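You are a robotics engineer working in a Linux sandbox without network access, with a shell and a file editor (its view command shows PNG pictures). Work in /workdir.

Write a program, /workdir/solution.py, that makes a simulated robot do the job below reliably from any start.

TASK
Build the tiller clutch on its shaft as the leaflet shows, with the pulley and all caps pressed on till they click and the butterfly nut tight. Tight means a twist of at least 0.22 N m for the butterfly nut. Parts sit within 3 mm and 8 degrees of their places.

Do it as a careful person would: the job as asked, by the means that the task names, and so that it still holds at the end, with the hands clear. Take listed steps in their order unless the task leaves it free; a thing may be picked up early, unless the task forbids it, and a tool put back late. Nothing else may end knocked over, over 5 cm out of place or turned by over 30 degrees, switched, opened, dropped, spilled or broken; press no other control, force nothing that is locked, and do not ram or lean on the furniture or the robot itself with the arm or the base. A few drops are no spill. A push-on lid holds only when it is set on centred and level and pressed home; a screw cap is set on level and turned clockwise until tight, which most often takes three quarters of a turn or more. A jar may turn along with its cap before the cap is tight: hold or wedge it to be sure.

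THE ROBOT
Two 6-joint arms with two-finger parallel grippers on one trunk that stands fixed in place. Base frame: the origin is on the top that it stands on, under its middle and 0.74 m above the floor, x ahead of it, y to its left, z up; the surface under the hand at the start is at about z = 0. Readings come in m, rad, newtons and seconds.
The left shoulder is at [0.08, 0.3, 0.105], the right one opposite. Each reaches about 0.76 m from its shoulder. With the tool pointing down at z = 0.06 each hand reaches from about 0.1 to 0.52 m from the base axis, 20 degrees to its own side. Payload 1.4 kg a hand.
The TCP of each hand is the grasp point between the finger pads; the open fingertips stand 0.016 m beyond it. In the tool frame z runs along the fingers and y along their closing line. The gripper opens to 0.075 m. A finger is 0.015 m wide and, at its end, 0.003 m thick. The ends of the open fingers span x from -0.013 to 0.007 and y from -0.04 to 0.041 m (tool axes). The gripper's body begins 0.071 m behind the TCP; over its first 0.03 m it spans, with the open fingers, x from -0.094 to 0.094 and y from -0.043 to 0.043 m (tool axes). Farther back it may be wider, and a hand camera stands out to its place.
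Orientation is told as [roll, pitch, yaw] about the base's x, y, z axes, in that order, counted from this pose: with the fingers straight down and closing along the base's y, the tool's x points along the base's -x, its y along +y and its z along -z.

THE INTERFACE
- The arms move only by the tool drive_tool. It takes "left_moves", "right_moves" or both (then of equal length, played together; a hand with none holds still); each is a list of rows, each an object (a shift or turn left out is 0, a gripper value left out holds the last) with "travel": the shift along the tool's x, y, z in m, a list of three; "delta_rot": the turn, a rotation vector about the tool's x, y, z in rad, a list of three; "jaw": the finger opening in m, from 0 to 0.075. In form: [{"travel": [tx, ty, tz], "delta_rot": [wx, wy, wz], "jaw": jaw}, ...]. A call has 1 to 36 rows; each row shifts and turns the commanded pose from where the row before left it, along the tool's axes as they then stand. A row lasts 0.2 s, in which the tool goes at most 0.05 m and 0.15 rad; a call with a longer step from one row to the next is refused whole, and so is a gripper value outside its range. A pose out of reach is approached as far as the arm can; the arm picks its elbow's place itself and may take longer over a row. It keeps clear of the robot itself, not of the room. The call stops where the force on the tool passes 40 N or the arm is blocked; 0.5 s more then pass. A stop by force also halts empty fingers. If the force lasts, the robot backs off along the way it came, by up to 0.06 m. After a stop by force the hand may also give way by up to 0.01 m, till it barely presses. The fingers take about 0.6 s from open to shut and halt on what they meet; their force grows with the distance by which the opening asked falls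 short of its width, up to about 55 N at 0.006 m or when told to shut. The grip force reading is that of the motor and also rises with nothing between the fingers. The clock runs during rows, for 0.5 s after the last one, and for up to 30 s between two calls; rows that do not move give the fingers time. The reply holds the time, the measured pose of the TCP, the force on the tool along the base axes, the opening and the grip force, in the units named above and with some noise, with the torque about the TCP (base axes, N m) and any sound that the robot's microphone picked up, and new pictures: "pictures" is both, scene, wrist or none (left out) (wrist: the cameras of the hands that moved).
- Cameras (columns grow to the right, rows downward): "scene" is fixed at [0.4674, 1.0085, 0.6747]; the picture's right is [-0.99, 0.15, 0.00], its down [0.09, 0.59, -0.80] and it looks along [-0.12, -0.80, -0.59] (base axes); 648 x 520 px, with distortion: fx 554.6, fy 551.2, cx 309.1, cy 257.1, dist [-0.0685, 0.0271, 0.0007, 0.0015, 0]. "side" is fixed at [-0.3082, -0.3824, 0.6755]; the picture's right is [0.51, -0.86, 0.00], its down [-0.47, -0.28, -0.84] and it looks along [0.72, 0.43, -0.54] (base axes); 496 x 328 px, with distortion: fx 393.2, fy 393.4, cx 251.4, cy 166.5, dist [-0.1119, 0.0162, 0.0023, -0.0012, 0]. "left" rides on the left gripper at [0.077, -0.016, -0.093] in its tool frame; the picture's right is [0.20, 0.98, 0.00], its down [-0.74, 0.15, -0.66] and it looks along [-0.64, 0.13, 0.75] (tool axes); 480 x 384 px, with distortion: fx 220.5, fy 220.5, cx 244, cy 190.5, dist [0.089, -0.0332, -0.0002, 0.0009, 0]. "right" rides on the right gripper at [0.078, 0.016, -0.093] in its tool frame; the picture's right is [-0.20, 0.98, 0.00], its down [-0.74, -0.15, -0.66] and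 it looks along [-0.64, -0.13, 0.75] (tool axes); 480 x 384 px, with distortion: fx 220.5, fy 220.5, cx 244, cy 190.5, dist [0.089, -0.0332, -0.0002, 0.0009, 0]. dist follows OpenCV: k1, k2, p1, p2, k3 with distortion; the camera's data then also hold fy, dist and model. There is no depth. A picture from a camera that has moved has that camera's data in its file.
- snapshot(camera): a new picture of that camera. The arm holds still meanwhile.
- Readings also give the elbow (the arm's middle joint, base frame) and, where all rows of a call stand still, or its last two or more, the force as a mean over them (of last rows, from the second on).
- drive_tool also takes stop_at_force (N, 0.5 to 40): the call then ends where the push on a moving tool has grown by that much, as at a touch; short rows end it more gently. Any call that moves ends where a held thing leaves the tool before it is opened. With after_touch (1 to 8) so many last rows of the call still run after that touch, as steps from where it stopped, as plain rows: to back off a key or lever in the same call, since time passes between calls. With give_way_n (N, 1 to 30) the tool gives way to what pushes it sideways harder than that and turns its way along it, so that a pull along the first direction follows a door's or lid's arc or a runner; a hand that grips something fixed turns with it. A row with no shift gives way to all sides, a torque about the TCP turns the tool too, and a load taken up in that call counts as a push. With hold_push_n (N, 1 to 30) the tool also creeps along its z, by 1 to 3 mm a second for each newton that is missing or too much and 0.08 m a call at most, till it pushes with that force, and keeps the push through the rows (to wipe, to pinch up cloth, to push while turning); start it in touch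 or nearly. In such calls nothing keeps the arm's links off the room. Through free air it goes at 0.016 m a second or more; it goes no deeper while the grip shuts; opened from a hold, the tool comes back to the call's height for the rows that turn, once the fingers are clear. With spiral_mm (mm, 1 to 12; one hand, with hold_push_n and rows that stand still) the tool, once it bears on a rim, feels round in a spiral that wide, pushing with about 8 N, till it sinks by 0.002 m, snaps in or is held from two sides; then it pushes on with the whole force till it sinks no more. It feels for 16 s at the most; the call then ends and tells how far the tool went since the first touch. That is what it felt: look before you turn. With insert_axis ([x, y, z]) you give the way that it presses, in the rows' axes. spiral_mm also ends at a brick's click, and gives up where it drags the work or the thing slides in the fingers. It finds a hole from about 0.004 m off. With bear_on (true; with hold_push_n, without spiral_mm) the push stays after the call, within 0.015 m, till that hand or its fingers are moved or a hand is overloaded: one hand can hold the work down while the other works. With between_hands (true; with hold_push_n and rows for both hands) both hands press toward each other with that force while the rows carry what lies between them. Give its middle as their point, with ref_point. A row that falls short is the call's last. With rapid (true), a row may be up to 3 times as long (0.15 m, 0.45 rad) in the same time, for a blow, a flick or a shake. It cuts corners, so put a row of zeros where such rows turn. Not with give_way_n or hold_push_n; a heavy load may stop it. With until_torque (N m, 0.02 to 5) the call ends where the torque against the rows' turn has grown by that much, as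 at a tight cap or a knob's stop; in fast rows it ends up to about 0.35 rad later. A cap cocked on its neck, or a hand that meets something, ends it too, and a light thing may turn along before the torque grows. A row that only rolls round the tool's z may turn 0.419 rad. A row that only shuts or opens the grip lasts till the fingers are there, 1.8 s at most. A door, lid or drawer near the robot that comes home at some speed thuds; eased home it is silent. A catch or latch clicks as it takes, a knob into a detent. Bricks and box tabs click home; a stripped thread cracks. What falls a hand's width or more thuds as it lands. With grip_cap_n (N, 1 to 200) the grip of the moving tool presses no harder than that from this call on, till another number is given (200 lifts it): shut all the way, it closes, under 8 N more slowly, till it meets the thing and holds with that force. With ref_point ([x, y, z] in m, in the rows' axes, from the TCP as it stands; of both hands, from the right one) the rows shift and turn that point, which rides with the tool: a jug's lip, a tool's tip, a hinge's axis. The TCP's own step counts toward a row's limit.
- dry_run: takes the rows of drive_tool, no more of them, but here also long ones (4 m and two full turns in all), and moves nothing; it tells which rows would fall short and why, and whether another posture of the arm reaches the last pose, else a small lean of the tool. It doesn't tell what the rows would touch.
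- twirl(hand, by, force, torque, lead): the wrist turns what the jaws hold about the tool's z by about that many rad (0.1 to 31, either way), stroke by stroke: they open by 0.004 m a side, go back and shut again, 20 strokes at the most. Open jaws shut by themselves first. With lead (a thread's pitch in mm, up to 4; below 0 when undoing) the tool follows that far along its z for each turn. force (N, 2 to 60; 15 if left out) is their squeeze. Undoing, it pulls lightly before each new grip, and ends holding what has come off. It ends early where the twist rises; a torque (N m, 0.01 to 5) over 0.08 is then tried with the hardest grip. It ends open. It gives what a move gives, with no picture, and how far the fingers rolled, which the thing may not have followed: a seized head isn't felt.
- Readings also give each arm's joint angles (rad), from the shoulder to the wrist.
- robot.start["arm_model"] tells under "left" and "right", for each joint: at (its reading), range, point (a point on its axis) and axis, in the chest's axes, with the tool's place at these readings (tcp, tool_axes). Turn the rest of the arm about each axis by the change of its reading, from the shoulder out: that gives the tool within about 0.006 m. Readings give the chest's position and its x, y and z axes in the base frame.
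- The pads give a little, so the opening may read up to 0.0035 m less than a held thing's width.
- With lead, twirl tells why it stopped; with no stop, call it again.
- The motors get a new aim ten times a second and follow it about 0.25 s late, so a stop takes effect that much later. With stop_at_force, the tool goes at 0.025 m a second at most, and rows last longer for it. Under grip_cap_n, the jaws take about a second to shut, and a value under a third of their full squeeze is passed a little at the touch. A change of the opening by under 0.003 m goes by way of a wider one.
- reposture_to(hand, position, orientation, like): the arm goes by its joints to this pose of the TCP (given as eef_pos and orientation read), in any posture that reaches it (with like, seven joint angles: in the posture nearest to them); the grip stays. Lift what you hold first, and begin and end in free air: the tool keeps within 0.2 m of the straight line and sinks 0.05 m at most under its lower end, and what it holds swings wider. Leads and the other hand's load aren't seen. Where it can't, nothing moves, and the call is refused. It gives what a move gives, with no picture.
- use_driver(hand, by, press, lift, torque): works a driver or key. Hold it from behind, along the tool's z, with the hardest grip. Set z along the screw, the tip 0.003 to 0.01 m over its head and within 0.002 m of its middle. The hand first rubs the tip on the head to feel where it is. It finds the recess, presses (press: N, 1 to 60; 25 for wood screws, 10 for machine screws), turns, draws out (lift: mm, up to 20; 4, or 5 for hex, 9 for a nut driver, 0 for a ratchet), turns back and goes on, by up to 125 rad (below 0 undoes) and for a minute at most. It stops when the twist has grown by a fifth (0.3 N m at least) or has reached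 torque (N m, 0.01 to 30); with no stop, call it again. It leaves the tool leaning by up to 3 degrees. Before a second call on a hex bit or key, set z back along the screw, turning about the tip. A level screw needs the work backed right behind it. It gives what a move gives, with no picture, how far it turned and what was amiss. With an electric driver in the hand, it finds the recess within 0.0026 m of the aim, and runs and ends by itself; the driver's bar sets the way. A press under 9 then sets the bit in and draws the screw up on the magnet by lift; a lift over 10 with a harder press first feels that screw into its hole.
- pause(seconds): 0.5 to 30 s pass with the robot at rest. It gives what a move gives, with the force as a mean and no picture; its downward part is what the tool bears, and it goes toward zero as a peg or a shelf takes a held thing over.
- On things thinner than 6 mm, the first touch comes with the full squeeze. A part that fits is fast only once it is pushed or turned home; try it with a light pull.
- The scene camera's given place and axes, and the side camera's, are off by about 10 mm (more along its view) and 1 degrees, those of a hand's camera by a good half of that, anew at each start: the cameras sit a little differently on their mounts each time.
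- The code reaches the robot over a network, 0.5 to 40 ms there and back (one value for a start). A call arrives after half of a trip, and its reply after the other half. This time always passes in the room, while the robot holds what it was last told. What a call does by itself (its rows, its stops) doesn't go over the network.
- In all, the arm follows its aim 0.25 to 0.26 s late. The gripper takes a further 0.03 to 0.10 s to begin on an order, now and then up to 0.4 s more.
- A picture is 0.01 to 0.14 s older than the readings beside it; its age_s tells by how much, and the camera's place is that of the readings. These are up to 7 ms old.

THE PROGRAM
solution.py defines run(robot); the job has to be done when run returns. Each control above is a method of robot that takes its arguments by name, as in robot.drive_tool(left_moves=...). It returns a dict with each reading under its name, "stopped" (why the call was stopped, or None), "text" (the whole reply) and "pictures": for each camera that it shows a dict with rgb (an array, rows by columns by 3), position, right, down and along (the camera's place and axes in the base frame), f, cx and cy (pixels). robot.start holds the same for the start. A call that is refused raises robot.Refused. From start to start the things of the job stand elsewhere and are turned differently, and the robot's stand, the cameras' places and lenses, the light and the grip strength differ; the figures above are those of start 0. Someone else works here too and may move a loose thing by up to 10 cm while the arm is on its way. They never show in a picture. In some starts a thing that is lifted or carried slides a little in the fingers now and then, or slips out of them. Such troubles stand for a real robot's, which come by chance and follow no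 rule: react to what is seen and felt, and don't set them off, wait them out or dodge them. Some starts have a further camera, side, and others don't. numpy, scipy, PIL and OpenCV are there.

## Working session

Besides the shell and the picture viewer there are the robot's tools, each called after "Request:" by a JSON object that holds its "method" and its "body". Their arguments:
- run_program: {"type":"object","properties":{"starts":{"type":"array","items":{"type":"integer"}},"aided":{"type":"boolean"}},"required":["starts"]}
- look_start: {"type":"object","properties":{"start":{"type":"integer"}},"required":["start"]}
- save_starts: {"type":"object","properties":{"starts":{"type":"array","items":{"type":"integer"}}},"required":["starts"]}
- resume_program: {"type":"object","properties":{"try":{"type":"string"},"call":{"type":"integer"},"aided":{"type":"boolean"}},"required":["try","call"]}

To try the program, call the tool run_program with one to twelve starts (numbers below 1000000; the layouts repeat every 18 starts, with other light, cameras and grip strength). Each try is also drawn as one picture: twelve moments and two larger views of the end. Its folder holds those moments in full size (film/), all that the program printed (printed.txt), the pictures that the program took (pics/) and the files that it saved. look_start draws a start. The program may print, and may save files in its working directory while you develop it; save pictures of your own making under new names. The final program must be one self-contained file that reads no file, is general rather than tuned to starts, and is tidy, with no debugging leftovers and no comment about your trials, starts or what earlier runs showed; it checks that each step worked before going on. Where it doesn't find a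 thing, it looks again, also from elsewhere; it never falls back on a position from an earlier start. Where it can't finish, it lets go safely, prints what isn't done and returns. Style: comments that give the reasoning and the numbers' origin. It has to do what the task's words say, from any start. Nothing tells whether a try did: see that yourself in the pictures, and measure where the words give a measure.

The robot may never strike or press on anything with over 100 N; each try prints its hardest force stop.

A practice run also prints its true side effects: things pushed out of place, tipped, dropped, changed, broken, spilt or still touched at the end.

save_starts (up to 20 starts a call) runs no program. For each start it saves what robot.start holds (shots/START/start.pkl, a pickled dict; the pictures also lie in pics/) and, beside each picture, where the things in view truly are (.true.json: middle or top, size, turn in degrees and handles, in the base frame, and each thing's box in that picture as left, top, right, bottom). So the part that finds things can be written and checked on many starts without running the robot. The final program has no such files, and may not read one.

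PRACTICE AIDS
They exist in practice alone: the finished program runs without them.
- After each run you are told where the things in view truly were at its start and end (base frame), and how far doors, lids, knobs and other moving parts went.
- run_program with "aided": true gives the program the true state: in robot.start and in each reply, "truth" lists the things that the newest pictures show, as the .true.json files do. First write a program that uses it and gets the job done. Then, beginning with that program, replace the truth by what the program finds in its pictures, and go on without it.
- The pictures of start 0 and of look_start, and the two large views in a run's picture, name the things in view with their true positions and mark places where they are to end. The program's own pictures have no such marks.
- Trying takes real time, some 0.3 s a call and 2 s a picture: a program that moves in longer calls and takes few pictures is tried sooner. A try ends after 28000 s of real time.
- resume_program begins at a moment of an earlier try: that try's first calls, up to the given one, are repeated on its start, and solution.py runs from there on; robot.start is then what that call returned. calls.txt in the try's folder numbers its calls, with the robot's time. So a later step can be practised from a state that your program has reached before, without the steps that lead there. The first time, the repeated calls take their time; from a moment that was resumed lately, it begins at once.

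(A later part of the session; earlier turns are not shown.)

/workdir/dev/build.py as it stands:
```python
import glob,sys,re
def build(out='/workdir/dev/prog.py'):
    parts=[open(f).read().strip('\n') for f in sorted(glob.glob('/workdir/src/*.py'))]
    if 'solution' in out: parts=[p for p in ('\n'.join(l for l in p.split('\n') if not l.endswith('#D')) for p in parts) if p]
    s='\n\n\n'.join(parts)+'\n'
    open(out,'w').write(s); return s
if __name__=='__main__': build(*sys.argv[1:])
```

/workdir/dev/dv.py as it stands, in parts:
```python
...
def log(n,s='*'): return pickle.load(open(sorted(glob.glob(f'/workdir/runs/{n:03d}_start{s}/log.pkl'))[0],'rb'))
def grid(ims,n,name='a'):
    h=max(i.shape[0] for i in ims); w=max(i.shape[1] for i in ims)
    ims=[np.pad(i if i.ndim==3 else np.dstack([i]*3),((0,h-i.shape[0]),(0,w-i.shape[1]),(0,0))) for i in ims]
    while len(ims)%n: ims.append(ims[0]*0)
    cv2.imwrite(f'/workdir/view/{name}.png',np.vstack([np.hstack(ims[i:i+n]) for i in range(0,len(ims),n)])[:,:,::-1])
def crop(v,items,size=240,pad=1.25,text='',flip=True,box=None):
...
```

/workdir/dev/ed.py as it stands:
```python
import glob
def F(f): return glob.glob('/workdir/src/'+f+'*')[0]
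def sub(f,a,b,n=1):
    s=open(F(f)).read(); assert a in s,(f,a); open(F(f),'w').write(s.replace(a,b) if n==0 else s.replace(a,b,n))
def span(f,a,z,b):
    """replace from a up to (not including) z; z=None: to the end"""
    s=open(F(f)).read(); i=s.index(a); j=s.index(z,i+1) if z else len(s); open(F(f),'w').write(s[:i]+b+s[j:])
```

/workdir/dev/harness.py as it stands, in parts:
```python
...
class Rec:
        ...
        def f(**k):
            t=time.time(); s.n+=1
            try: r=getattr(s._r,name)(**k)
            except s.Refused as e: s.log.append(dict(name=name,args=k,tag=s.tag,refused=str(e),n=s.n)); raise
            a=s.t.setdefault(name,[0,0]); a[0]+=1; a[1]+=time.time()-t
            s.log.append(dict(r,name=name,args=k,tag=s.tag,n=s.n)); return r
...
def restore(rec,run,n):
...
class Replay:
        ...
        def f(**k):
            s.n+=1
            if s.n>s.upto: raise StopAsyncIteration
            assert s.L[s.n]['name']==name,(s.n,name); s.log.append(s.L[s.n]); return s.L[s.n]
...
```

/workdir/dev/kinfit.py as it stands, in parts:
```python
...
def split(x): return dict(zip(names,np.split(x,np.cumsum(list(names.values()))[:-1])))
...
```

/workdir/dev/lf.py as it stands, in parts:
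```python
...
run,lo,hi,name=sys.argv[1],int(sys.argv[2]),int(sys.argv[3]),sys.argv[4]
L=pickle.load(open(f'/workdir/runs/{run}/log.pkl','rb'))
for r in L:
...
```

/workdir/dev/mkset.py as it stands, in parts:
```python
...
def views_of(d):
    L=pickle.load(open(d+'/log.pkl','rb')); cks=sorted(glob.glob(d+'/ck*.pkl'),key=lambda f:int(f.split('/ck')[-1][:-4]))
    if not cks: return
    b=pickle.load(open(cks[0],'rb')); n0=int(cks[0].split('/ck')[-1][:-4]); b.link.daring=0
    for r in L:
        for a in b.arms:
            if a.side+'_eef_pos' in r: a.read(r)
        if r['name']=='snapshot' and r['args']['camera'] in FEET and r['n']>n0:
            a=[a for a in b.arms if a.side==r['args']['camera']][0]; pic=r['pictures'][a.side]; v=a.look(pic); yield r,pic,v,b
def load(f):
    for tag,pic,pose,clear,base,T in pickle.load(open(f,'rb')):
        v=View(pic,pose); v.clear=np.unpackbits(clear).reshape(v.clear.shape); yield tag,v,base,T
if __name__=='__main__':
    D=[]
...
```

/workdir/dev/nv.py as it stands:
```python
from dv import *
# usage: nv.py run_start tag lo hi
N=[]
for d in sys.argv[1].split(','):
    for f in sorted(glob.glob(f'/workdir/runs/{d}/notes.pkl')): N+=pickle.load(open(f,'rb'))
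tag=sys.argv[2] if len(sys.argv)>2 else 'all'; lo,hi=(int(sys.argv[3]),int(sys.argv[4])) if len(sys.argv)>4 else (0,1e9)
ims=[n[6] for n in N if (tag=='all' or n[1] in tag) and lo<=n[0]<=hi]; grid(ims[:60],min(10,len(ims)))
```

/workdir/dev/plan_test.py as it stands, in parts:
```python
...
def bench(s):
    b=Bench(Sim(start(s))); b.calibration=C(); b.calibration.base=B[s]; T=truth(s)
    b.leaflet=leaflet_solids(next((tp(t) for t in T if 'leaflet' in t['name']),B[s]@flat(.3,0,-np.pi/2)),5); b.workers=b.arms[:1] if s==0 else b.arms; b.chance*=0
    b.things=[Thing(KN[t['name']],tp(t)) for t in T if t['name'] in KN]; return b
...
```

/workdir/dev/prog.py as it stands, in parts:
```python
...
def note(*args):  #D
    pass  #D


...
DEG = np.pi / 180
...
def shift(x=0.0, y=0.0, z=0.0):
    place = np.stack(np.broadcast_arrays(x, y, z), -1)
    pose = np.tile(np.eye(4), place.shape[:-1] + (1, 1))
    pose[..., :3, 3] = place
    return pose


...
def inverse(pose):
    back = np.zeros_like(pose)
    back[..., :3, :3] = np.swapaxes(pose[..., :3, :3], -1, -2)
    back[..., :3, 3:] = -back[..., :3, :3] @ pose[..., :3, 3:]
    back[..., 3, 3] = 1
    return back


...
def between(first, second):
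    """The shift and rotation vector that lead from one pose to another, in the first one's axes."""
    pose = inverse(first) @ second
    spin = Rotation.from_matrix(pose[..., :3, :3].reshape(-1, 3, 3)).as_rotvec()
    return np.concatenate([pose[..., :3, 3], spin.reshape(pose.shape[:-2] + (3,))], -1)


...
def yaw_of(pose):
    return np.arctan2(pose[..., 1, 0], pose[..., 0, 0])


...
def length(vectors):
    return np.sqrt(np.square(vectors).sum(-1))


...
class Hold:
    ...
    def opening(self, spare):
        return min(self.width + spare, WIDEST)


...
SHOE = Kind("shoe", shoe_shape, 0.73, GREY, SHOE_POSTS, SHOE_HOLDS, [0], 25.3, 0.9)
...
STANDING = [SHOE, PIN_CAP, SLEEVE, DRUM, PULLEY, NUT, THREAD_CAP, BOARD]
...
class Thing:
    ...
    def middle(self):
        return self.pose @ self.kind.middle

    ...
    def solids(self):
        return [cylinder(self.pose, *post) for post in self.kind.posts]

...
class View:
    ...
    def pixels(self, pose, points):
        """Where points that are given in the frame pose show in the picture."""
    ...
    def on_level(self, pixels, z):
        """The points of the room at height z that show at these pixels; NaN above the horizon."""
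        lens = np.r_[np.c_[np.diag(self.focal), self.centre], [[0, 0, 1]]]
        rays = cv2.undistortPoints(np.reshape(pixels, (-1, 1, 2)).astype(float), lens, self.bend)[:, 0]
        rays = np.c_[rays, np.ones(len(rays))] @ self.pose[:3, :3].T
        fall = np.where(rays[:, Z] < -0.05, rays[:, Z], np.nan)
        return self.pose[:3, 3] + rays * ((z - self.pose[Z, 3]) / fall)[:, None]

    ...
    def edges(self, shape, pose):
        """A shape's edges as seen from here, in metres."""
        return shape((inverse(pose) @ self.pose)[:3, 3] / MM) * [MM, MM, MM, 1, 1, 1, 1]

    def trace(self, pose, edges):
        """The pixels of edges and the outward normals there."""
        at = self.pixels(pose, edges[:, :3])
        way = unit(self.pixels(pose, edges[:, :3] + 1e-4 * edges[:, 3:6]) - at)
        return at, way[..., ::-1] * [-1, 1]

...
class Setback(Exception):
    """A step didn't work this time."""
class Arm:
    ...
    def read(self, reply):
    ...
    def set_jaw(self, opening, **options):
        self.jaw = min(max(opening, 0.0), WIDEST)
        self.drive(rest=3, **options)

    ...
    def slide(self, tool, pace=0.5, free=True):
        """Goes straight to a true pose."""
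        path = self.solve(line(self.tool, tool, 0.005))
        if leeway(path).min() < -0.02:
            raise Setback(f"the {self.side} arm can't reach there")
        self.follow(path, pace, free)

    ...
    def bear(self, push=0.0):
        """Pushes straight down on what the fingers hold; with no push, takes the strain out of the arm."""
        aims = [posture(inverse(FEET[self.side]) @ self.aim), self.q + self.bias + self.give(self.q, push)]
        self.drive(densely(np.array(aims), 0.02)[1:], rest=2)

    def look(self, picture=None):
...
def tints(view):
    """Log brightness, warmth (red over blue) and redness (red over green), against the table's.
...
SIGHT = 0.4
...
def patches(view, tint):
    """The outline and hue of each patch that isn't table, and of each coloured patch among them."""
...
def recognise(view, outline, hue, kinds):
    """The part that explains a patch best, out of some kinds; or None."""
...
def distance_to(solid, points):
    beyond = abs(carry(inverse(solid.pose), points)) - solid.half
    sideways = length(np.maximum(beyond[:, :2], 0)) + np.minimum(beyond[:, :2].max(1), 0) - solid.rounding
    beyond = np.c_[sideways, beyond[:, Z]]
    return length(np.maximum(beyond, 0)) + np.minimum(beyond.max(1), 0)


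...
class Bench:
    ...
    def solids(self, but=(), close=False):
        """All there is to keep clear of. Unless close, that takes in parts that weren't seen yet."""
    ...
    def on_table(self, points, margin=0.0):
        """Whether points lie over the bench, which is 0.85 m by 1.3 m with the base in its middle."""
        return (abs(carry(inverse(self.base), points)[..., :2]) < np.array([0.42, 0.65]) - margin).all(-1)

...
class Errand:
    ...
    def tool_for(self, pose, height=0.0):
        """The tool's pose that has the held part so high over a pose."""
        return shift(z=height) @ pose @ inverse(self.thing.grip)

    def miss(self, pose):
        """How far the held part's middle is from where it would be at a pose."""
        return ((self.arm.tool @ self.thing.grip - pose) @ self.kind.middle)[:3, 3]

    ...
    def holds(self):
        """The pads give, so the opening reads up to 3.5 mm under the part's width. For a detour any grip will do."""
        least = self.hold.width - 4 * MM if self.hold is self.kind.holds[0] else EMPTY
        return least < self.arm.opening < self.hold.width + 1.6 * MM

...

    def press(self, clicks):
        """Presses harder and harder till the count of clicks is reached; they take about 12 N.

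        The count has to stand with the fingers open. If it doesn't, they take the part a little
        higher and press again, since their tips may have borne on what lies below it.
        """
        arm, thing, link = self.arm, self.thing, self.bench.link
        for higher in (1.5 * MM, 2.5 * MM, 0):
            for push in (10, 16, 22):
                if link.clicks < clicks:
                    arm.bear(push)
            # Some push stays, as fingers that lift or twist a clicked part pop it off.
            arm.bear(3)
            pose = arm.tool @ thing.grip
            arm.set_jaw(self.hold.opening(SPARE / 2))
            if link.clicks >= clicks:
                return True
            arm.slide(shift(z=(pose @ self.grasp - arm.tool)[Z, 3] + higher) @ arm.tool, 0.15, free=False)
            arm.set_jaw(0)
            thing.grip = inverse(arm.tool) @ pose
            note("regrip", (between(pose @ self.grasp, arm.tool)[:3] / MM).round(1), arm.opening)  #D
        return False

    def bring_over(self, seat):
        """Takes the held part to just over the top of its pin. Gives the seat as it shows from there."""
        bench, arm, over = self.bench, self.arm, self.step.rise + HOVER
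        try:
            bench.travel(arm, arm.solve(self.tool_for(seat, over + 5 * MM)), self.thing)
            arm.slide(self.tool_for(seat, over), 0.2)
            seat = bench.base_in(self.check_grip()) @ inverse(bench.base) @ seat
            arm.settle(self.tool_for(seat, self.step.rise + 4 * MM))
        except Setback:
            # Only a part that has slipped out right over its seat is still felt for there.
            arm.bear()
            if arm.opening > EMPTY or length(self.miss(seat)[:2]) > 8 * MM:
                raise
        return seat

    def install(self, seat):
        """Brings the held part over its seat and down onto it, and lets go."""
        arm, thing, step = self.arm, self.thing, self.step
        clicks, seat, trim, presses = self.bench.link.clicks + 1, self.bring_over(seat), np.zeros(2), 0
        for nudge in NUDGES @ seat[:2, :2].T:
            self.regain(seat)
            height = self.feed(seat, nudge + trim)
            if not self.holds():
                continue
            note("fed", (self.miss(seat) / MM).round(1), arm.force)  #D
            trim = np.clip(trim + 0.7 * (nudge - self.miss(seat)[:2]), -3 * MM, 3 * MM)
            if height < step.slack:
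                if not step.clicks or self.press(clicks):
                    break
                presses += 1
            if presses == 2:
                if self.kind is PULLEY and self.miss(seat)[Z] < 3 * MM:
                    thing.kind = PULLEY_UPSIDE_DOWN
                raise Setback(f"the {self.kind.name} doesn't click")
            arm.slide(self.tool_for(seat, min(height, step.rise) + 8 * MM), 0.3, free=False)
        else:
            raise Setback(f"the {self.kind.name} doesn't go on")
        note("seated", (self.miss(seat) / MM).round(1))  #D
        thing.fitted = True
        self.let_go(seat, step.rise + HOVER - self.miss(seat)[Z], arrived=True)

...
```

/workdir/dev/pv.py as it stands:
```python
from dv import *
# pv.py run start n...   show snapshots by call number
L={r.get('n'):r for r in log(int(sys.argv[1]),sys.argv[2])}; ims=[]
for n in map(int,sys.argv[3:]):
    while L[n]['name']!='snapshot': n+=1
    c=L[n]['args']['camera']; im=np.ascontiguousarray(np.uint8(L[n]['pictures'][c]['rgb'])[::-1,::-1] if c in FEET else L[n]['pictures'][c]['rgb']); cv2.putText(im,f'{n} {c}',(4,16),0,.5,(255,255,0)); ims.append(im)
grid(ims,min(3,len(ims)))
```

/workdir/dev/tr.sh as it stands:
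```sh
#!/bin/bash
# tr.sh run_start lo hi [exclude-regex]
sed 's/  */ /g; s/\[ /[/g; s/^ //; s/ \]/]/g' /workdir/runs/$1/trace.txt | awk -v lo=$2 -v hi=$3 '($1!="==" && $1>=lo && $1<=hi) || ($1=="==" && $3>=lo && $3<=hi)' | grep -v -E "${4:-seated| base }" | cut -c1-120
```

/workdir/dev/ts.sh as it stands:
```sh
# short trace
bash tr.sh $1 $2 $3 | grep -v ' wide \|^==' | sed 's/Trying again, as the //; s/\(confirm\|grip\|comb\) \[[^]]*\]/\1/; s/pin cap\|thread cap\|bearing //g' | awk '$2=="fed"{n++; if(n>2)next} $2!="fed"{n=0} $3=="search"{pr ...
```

```bash
cd /workdir/dev && python3 - <<'E'
from ed import *
span('85','    def press(self, clicks):','    def bring_over(','''    def press(self, seat, clicks):
        """Presses harder and harder till the count of clicks is reached; they take about 12 N.

        The count has to stand with the fingers open. A part that is home without that is taken a
        little higher and pressed again, since the fingertips may have borne on what lies below it.
        """
        arm, thing, link = self.arm, self.thing, self.bench.link
        for higher in (1.5 * MM, 2.5 * MM, 0):
            for push in (10, 16, 22):
                if link.clicks < clicks:
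                    arm.bear(push)
            # Some push stays, as fingers that lift or twist a clicked part pop it off.
            arm.bear(3)
            # A part that is caught on the top of its pin would topple if it were let go.
            if link.clicks < clicks and (self.miss(seat)[Z] > 2 * MM or not self.holds()):
                return False
            pose = arm.tool @ thing.grip
            arm.set_jaw(self.hold.opening(SPARE / 2))
            if link.clicks >= clicks:
                return True
            arm.slide(shift(z=(pose @ self.grasp - arm.tool)[Z, 3] + higher) @ arm.tool, 0.15, free=False)
            arm.set_jaw(0)
            thing.grip = inverse(arm.tool) @ pose
            note("regrip", (between(pose @ self.grasp, arm.tool)[:3] / MM).round(1), arm.opening)  #D
        if self.kind is PULLEY:
            thing.kind = PULLEY_UPSIDE_DOWN
        raise Setback(f"the {self.kind.name} goes home without a click")

''')
span('85','        clicks, seat, trim, presses','        for nudge in','''        clicks, seat, trim = self.bench.link.clicks + 1, self.bring_over(seat), np.zeros(2)
''')
span('85','''            if height < step.slack:
''','            arm.slide(self.tool_for(seat, min(height','''            if height < step.slack and (not step.clicks or self.press(seat, clicks)):
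                break
''')
E
bash ts.sh 053_start130 55 277; echo; bash ts.sh 053_start133 55 320; echo; bash ts.sh 053_start129 55 175
```

```text
56 closed [0.3 0.6 1.8] 0.0635 ;58 grip 0.63 ;61 grip 0.63 ;64 fed [0.2 -0.4 0.1] [0.9 -1.2 -0.6] ;67 plan shoe left 3.5 0.2 [0.37 0.36] ;71 confirm 0.73 ;74 closed [0. -0.3 0.3] 0.0633 ;76 grip 0.65 ;79 grip 0.57 ;83 fed [-0. 0.4 0.2] [0.2 0. -0.2] ;86 plan shoe left inf 1.2 [0.17 0.29] ;86 ! Looking again, as no hand gets at the shoe where it seems to lie.;s s s s s s s s s s s s s 128 comb 1.03 ;128 plan shoe left F0 inf 0.9 [0.52 -0.11] ;128 ! Looking again, as no hand gets at the shoe where it seems to lie.;s 132 comb 0.99 ;132 plan shoe left F0 24.5 0.6 [0.37 0.17] ;136 confirm 0.89 ;142 closed [-0.1 -0.2 0.8] 0.0 ;145 ! fingers didn't get the shoe.;s s s s s s s s s s s s s s s s s s s 216 comb 1.0 ;216 plan shoe left F0 29.1 0.6 [0.51 -0.03] ;221 confirm 0.77 ;221 ! shoe needs another grip than it seemed.;222 plan shoe left F0 inf 1.0 [0.52 -0.02] ;222 ! Looking again, as no hand gets at the shoe where it seems to lie.;s s s s s 239 plan shoe left 10.7 0.3 [0.17 0.29] ;243 confirm 1.0 ;247 closed [0.8 0.2 0.8] 0.0182 ;249 grip 0.32 ;252 down [0.4 0.4 -0.9] [0.4 -0.7 2.7] ;255 plan shoe right 4.7 0.3 [0.12 0.1] ;260 confirm 0.95 ;263 closed [-0.8 -0.1 -1.3] 0.0633 ;265 grip 0.73 ;268 grip 0.78 ;274 fed [-0.2 0.7 -0.3] [1.7 2.5 0.1] ;277 plan  left 2.8 0.2 [0.38 0.35] ;

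s s s s s s s s s s s s s s s s s s 116 plan shoe right 2.9 0.3 [0.48 -0.05] ;120 confirm 0.9 ;123 closed [-0. -0.3 -0.3] 0.0632 ;125 grip 0.72 ;128 grip 0.68 ;132 fed [-0. 0.1 -0.5] [0.9 -0.1 3.8] ;135 plan shoe right 3.7 0.1 [0.24 -0.2] ;139 confirm 0.95 ;142 closed [-0. 0.7 0.6] 0.0632 ;144 grip 0.68 ;147 grip 0.66 ;151 fed [0.1 -0.2 -0.8] [0.7 0.3 1.5] ;s s s 163 plan shoe right 4.8 0.5 [0.17 0.14] ;167 confirm 0.09 ;167 ! shoe is no longer there.;s s s s s s s s s s s s s s 217 comb 0.83 ;217 plan shoe left F0 5.3 0.7 [0.23 0.06] ;221 confirm 0.26 ;221 ! shoe doesn't show where it was.;s s s s s s s s s s s s s s s s s s 284 comb 0.81 ;284 plan shoe right F0 27.7 0.7 [0.43 0.09] ;289 confirm 0.28 ;289 ! shoe doesn't show where it was.;s s s 300 plan shoe right 6.9 0.5 [0.18 0.19] ;305 confirm 0.88 ;308 closed [1.2 0.9 1.4] 0.0632 ;310 grip 0.69 ;313 grip 0.69 ;317 fed [0.1 -0.6 0.1] [-0.1 -0.4 4.] ;320 plan  right 2.7 0.1 [0.26 -0.23] ;

55 plan shoe right 2.7 0.2 [0.48 -0.26] ;60 confirm 0.01 ;60 ! shoe is no longer there.;61 plan shoe right 4.1 0.1 [0.49 -0.35] ;65 confirm 1.03 ;71 closed [0.4 0.4 1.3] 0.0633 ;73 grip 0.79 ;76 grip 0.68 ;80 fed [-0.1 0.1 -1.1] [0.7 0. 2.8] ;83 plan shoe left 7.3 0.2 [0.38 0.11] ;88 confirm 1.0 ;91 closed [0.4 0.4 1.1] 0.0633 ;93 grip 0.76 ;96 down [0.6 -0.1 -1.3] [-1.1 0.9 3.9] ;99 plan shoe right 2.9 0.1 [0.24 -0.02] ;104 confirm 0.99 ;108 closed [-0.6 0.5 0.1] 0.0633 ;110 grip 0.76 ;113 grip 0.75 ;117 fed [0.2 0.6 -0.7] [0.4 0.1 3.] ;120 plan shoe right 7.3 0.0 [0.12 -0.] ;124 confirm 0.92 ;127 closed [1.4 0.2 0.3] 0.018 ;129 grip 0.67 ;131 ! shoe has slipped out of the fingers.;s s 139 comb 0.85 ;139 plan shoe right 10.6 0.9 [0.41 -0.03] ;143 confirm 0.6 ;143 ! shoe lies differently than it seemed.;144 plan shoe right inf 2.1 [0.41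 -0.02] ;144 ! Looking again, as no hand gets at the shoe where it seems to lie.;s s s 153 plan shoe right 6.4 0.4 [0.28 -0.01] ;157 confirm 0.94 ;160 closed [-0.2 -0.1 0.7] 0.0633 ;162 grip 0.77 ;165 grip 0.72 ;169 fed [0.6 -0.2 0.] [-1.2 0. 2.5] ;172 plan  right 2.7 0.1 [0.21 0.03] ;
```

```bash
cd /workdir/dev && bash tr.sh 053_start133 30 300 | grep search | awk '{printf "%s%s%s ",$1,$4,$5}'; echo; bash tr.sh 053_start130 86 240 | grep search | awk '{printf "%s%s%s ",$1,$4,$5}'; python3 nv.py 053_start130,053_start133,053_start129,053_start134,053_start131 comb; cp ../view/a.png ../view/b.png
```

```text
47[0.53-0.38] 51[0.310.] 55[0.20.12] 58[0.61-0.15] 62[0.40.02] 66[0.24-0.22] 70[0.16-0.14] 73[0.53-0.05] 76[0.43-0.06] 79[0.67-0.25] 82[0.190.11] 86[0.480.02] 89[0.170.33] 92[0.49-0.3] 96[0.47-0.21] 99[0.67-0.19] 102[0.16-0.43] 105[-0.02-0.12] 108[0.30.08] 112[0.44-0.32] 154[0.44-0.06] 157[0.21-0.18] 160[0.06-0.03] 168[0.20.15] 172[0.52-0.37] 176[0.25-0.21] 179[0.6-0.15] 182[0.40.02] 186[0.67-0.26] 190[0.16-0.14] 193[0.48-0.2] 196[0.38-0.13] 199[0.4-0.24] 202[0.30.03] 206[0.31-0.16] 210[0.44-0.13] 213[0.260.07] 222[0.38-0.13] 226[0.45-0.19] 229[0.30.04] 233[0.39-0.25] 237[0.6-0.16] 240[0.26-0.22] 243[0.31-0.16] 246[0.410.02] 250[0.53-0.38] 254[0.67-0.27] 257[0.20.15] 261[0.240.07] 264[0.41-0.09] 268[0.44-0.38] 271[0.16-0.14] 274[0.46-0.18] 277[0.35-0.2] 280[0.310.02] 290[0.45-0.18] 293[0.4-0.11] 296[0.30.04] 
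86[0.290.22] 89[0.160.27] 92[0.450.21] 95[0.37-0.05] 99[0.40.15] 103[0.230.17] 106[0.370.35] 109[0.160.35] 112[0.320.1] 115[0.260.01] 118[0.340.02] 121[0.19-0.11] 125[0.34-0.17] 128[0.330.1] 146[0.340.1] 149[0.40.18] 152[0.31-0.02] 156[0.230.16] 160[0.460.22] 163[0.38-0.05] 167[0.250.01] 171[0.150.28] 174[0.380.35] 177[0.34-0.14] 181[0.19-0.11] 184[0.280.11] 188[0.39-0.33] 192[0.350.02] 196[0.22-0.31] 200[0.390.24] 204[0.360.11] 208[0.260.02] 212[0.37-0.05] 222[0.340.1] 225[0.35-0.02] 229[0.260.02] 233[0.40.17] 236[0.230.16] 
```

View /workdir/view/b.png

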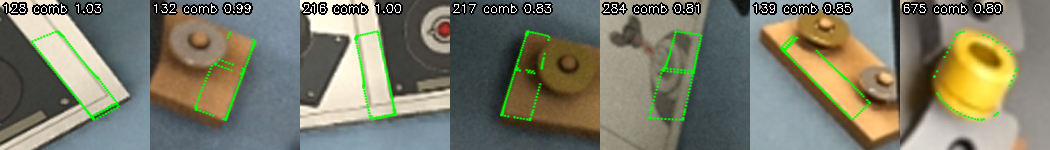

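```bash
cd /workdir/dev && python3 pv.py 53 133 56 83 169 258 && cp ../view/a.png ../view/b.png && python3 pv.py 53 130 90 172 && python3 - <<'E'
import cv2,numpy as np
a=cv2.imread('/workdir/view/a.png'); b=cv2.imread('/workdir/view/b.png'); b[384:,480:]=a; cv2.imwrite('/workdir/view/a.png',b)
E
```

```text
(no output)
```

View /workdir/view/a.png

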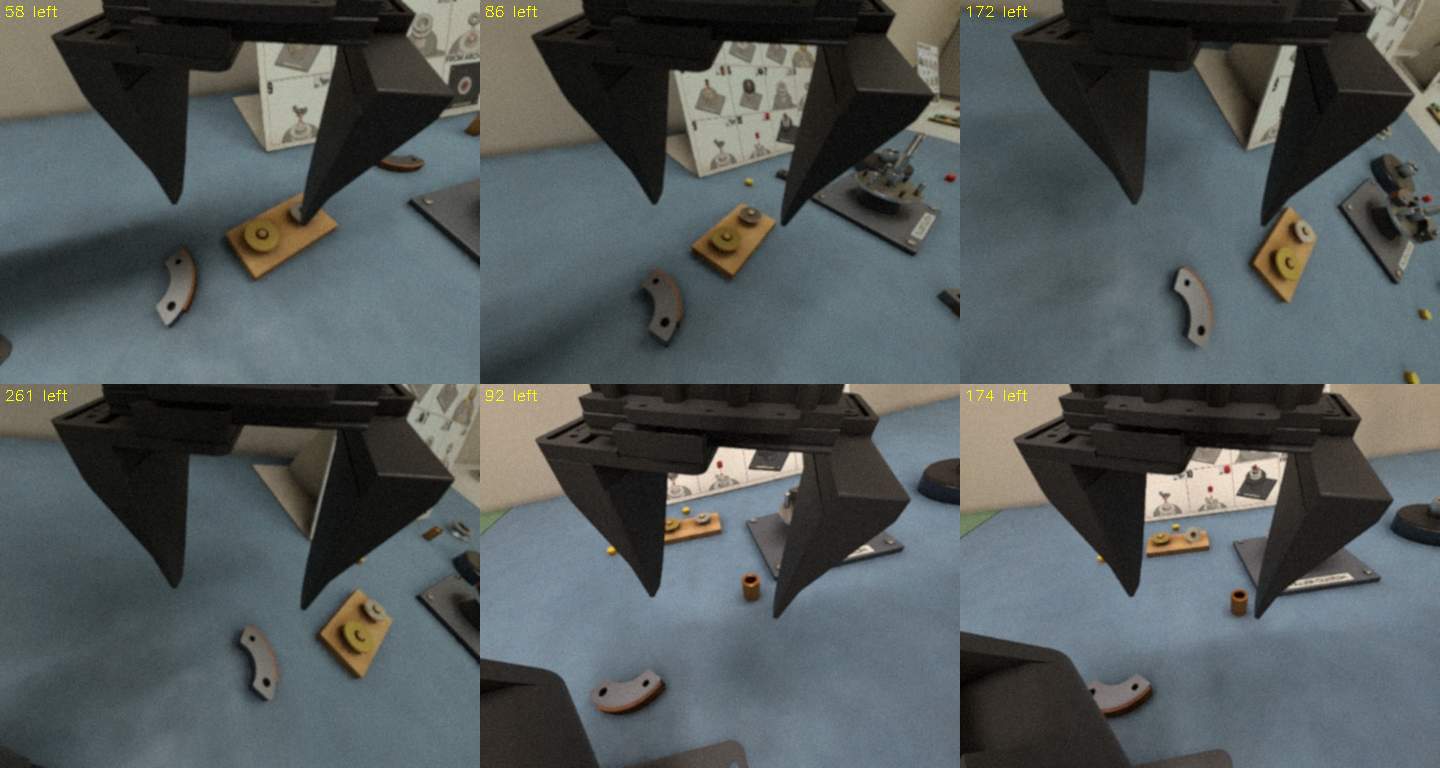

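```bash
cd /workdir/dev && cat mkset.py; ls *.pkl; cat > t73.py <<'E'
from full import *
def views(run,ckn=None):
    """all hand views of a run, posed with the run's calibration"""
    cks=sorted(int(f.split('ck')[-1][:-4]) for f in glob.glob(f'/workdir/runs/{run}/ck*.pkl'))
    b=restore(None,run,ckn or cks[0]); L=pickle.load(open(f'/workdir/runs/{run}/log.pkl','rb')); V={}
    for r in L:
        for a in b.arms:
            if a.side+'_eef_pos' in r: a.read(r)
            if r['name']=='snapshot' and r['args']['camera']==a.side and 'pictures' in r: V[r['n']]=(a,a.q,a.play,a.opening,r['pictures'][a.side])
    def get(n):
        a,a.q,a.play,a.opening,p=V[n]; return a.look(p)
    return b,sorted(V),get
if __name__=='__main__':
  ims=[]
  for run,ns in (('053_start133',(58,86,172,261,300)),('053_start130',(92,174))):
    b,N,get=views(run)
    for n in ns:
        v=get(n); t=tints(v); out=[]
        for o,h in patches(v,t):
            p=v.on_level(o.mean(0),.01)[0]
            if not length(p-v.pose[:3,3])<SIGHT: continue
            th=recognise(v,o,h,STANDING)
            if th and th.merit>.3:
                out.append((th.kind.name,round(float(th.merit),2)))
                if th.kind is SHOE: ims.append(crop(v,[(SHOE.shape,th.pose)],170,1.4,f'{n} {th.merit:.2f}'))
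        print(n,int(np.median(v.colours[...,0][v.clear>0])),out)
  grid(ims,7)
E
python3 t73.py
```

```text
from full import *
# dataset of hand views with the true things near the camera
def views_of(d):
    L=pickle.load(open(d+'/log.pkl','rb')); cks=sorted(glob.glob(d+'/ck*.pkl'),key=lambda f:int(f.split('/ck')[-1][:-4]))
    if not cks: return
    b=pickle.load(open(cks[0],'rb')); n0=int(cks[0].split('/ck')[-1][:-4]); b.link.daring=0
    for r in L:
        for a in b.arms:
            if a.side+'_eef_pos' in r: a.read(r)
        if r['name']=='snapshot' and r['args']['camera'] in FEET and r['n']>n0:
            a=[a for a in b.arms if a.side==r['args']['camera']][0]; pic=r['pictures'][a.side]; v=a.look(pic); yield r,pic,v,b
def load(f):
    for tag,pic,pose,clear,base,T in pickle.load(open(f,'rb')):
        v=View(pic,pose); v.clear=np.unpackbits(clear).reshape(v.clear.shape); yield tag,v,base,T
if __name__=='__main__':
    D=[]
    for g in sys.argv[2:]:
      for d in sorted(glob.glob(f'/workdir/runs/{g}*')):
        for r,pic,v,b in views_of(d):
            D.append((d.split('/')[-1].replace('_start','/')+':'+str(r['n']),pic,v.pose,np.packbits(v.clear),b.base,r.get('truth',[])))
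    pickle.dump(D,open(sys.argv[1],'wb')); print(len(D))
B.pkl
cal.pkl
caps.pkl
fix.pkl
grips.pkl
lag.pkl
loose.pkl
odd.pkl
p8.pkl
p9.pkl
set1.pkl
set2.pkl
sfm11.pkl
sfm29.pkl
sfm29b.pkl
starts.pkl
t70.pkl
58 112 [('shoe', 0.79), ('peg board', 0.78), ('shoe', 0.31), ('bearing sleeve', 0.34), ('peg board', 0.71)]
86 103 [('shoe', 0.64), ('peg board', 0.85), ('pin cap', 0.89), ('peg board', 0.85), ('pin cap', 0.9)]
172 98 [('shoe', 0.67), ('peg board', 0.87), ('peg board', 0.88)]
261 92 [('shoe', 0.71), ('peg board', 0.74), ('peg board', 0.74)]
300 111 [('peg board', 1.1), ('shoe', 1.01), ('pin cap', 0.94), ('peg board', 1.1), ('pin cap', 0.7), ('pin cap', 0.93)]
92 116 [('shoe', 0.86), ('bearing sleeve', 1.0), ('shoe', 0.32), ('bearing sleeve', 1.01), ('peg board', 0.91)]
174 112 [('bearing sleeve', 1.01), ('shoe', 0.39), ('bearing sleeve', 0.99)]
```

View /workdir/view/a.png

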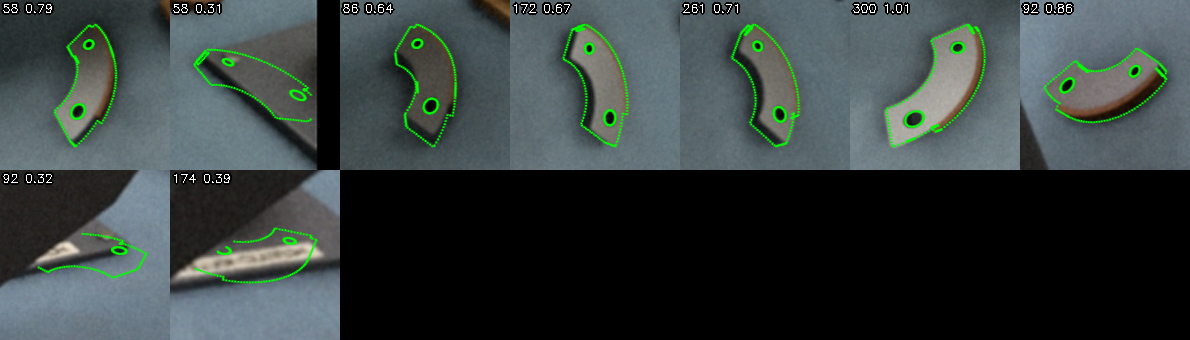

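```bash
cd /workdir/dev && cat > t74.py <<'E'
from t73 import *
def sharp(v):
    g=np.float32(v.rgb).mean(2); m=lambda s:np.percentile(length(np.dstack(np.gradient(cv2.GaussianBlur(g,(0,0),s)))),99.5); return m(.6)/m(2.5)
R=[]; runs=[d.split('/')[-1] for d in sorted(glob.glob('/workdir/runs/04[2345]_*')+glob.glob('/workdir/runs/051_*'))][int(sys.argv[1])::2]
for run in runs:
    try: b,N,get=views(run)
    except Exception as e: print(run,e); continue
    L={r.get('n'):r for r in pickle.load(open(f'/workdir/runs/{run}/log.pkl','rb'))}
    first=min(int(l.split()[0]) for l in open(f'/workdir/runs/{run}/trace.txt') if ' plan ' in l)
    b.things=[]; screens=b.solids(close=True)
    for n in [n for n in N if n<=first]:
        v=get(n); t=tints(v); T=L[n].get('truth',[]); eye=v.pose[:3,3]; s=sharp(v)
        if not T: continue
        for o,h in patches(v,t):
            ray=np.linspace(eye,v.on_level(o.mean(0),.01)[0],100); d=length(ray[-1]-eye)
            if not d<SIGHT or not b.on_table(ray)[-1] or min(distance_to(x,ray).min() for x in screens)<0: continue
            th=recognise(v,o,h,STANDING)
            if not th or th.merit<.45: continue
            own=cv2.convexHull(np.float32(v.pixels(th.pose,v.edges(th.kind.shape,th.pose)[:,:3])))[:,0]; sh=cv2.intersectConvexConvex(own,o)[0]; iou=sh/(cv2.contourArea(own)+cv2.contourArea(o)-sh)
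            x=min(T,key=lambda x:length(x['centre'][:2]-th.middle[:2,3])+(.03 if 'washer' in x['name'] and 'board' not in x['name'] else 0)); near=length(x['centre'][:2]-th.middle[:2,3])<.018
            ok=near and th.kind.name in x['name'] and (th.kind is not SHOE or abs((yaw_of(th.pose)/DEG-x['yaw']+180)%360-180)<12)
            R.append((run,n,th.kind.name,float(th.merit),iou,d,s,float(np.median(v.colours[...,0][v.clear>0])),bool(ok),x['name'] if near else '-',crop(v,[(th.kind.shape,th.pose)],100,1.6,f'{th.merit:.2f} {iou:.2f}')))
pickle.dump(R,open(f't74_{sys.argv[1]}.pkl','wb')); print(len(R))
E
(python3 t74.py 0 & sleep 3; python3 t74.py 1; wait) 2>&1 | tail; cat > t75.py <<'E'
from dv import *
R=pickle.load(open('t74_0.pkl','rb'))+pickle.load(open('t74_1.pkl','rb'))
for k in sorted({r[2] for r in R}):
    A=np.array([r[3:8] for r in R if r[2]==k and r[8]]); X_=np.c_[np.ones(len(A)),A[:,2]-.3,A[:,3]-2,np.log(A[:,4]/120)]
    print(f'{k[:9]:9}',len(A),'merit',np.percentile(A[:,0],[5,25,50]),'iou',np.percentile(A[:,1],[5,25,50]),np.linalg.lstsq(X_,A[:,0],rcond=None)[0])
print(np.percentile([r[6] for r in R],[2,25,50,75,98]))
W=sorted([r for r in R if not r[8]],key=lambda r:-r[3]); print(len(W),[(r[2][:6],r[9][-6:]) for r in W[:24]]); grid([r[10] for r in W[:24]],12)
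E
python3 t75.py
```

```text
042_start83 list index out of range
042_start88 list index out of range
Traceback (most recent call last):
  File "/workdir/dev/t74.py", line 9, in <module>
    first=min(int(l.split()[0]) for l in open(f'/workdir/runs/{run}/trace.txt') if ' plan ' in l)
ValueError: min() iterable argument is empty
Traceback (most recent call last):
  File "/workdir/dev/t74.py", line 9, in <module>
    first=min(int(l.split()[0]) for l in open(f'/workdir/runs/{run}/trace.txt') if ' plan ' in l)
ValueError: min() iterable argument is emptyTraceback (most recent call last):
  File "/workdir/dev/t75.py", line 2, in <module>
    R=pickle.load(open('t74_0.pkl','rb'))+pickle.load(open('t74_1.pkl','rb'))
                  ~~~~^^^^^^^^^^^^^^^^^^
FileNotFoundError: [Errno 2] No such file or directory: 't74_0.pkl'
```

View /workdir/view/a.png

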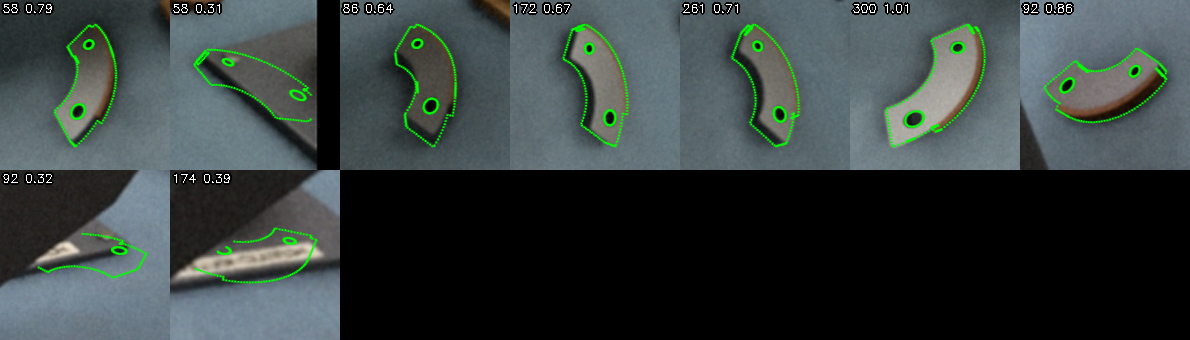

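```bash
cd /workdir/dev && sed -i "s/first=min(int(l.split()\[0\]) for l in open(f'\/workdir\/runs\/{run}\/trace.txt') if ' plan ' in l)/first=min([int(l.split()[0]) for l in open(f'\/workdir\/runs\/{run}\/trace.txt') if ' plan ' in l] or [0])/" t74.py; (python3 t74.py 0 & sleep 3; python3 t74.py 1; wait) 2>&1 | tail -4;  python3 t75.py
```

```text
042_start83 list index out of range
042_start88 list index out of range
751
934
bearing s 161 merit [0.61 0.9  1.04] iou [0.53 0.76 0.83] [0.83 0.3  0.1  0.48]
butterfly 126 merit [0.64 0.88 0.96] iou [0.34 0.53 0.72] [ 0.78 -0.87  0.21  0.22]
drum      96 merit [0.67 1.   1.11] iou [0.48 0.7  0.87] [0.92 0.7  0.17 0.2 ]
peg board 188 merit [0.53 0.76 0.95] iou [0.39 0.65 0.82] [ 0.84 -0.03  0.09  0.08]
pin cap   629 merit [0.69 0.94 1.01] iou [0.46 0.67 0.73] [0.87 0.46 0.14 0.15]
pulley    44 merit [1.03 1.09 1.15] iou [0.84 0.92 0.94] [ 1.12 -0.09  0.12 -0.08]
shoe      217 merit [0.78 0.95 1.04] iou [0.49 0.71 0.86] [0.92 0.72 0.17 0.09]
thread ca 112 merit [0.82 0.96 1.03] iou [0.6  0.7  0.76] [ 0.91 -0.32  0.13  0.12]
[2.07 2.31 2.46 2.65 3.01]
112 [('peg bo', '-'), ('peg bo', '-'), ('peg bo', '-'), ('peg bo', '-'), ('peg bo', '-'), ('peg bo', '-'), ('peg bo', '-'), ('pin ca', '-'), ('peg bo', '-'), ('peg bo', '-'), ('peg bo', '-'), ('pin ca', '-'), ('peg bo', '-'), ('peg bo', '-'), ('pin ca', '-'), ('pin ca', '-'), ('pin ca', '-'), ('peg bo', '-'), ('pin ca', '-'), ('peg bo', '-'), ('pin ca', '-'), ('pin ca', '-'), ('pin ca', '-'), ('pin ca', '-')]
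```

```bash
cd /workdir/dev && cat >> t75.py <<'E'
W=[r for r in W if not(r[9]=='-' and r[3]>.9)]; grid([r[10] for r in W[:48]],12); print([(r[2][:3],r[9][-5:]) for r in W[:48]])
E
python3 t75.py | tail -1
```

```text
[('peg', '-'), ('peg', '-'), ('peg', '-'), ('pin', '-'), ('peg', '-'), ('peg', '-'), ('peg', '-'), ('pin', '-'), ('peg', '-'), ('peg', '-'), ('pin', '-'), ('pin', '-'), ('pin', '-'), ('peg', '-'), ('pin', '-'), ('peg', '-'), ('pin', '-'), ('pin', '-'), ('pin', '-'), ('pin', '-'), ('pin', '-'), ('peg', '-'), ('pin', '-'), ('peg', '-'), ('pin', '-'), ('pin', '-'), ('pin', '-'), ('pin', '-'), ('but', '-'), ('pin', '-'), ('pin', '-'), ('pin', '-'), ('pin', '-'), ('pin', '-'), ('sho', '-'), ('pin', '-'), ('pin', '-'), ('sho', 'ulley'), ('pin', 'leeve'), ('pin', '-'), ('pin', '-'), ('pin', '-'), ('but', ' shoe'), ('pin', '-'), ('pin', '-'), ('but', '-'), ('pin', '-'), ('bea', '-')]
```

View /workdir/view/a.png

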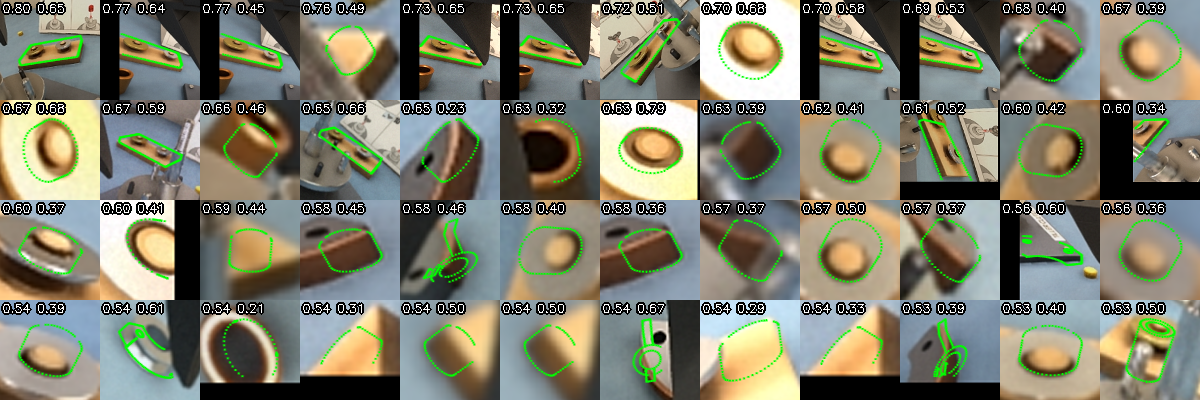

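```bash
cd /workdir/dev && grep -n "goes home without" ../src/85_handling.py && grep -n "SURE\|self\.sure" ../src/*.py | cut -c1-150
```

```text
204:        raise Setback(f"the {self.kind.name} goes home without a click")
../src/70_bench.py:6:SURE = 0.8
../src/70_bench.py:22:        self.sure = SURE
../src/70_bench.py:188:            if thing and thing.merit > self.sure:
../src/70_bench.py:224:        if found and found.merit > self.sure:
../src/70_bench.py:231:        if found.merit < self.sure:
../src/70_bench.py:296:        for self.sure in (SURE, 0.85 * SURE):
../src/70_bench.py:301:        self.sure = SURE
```

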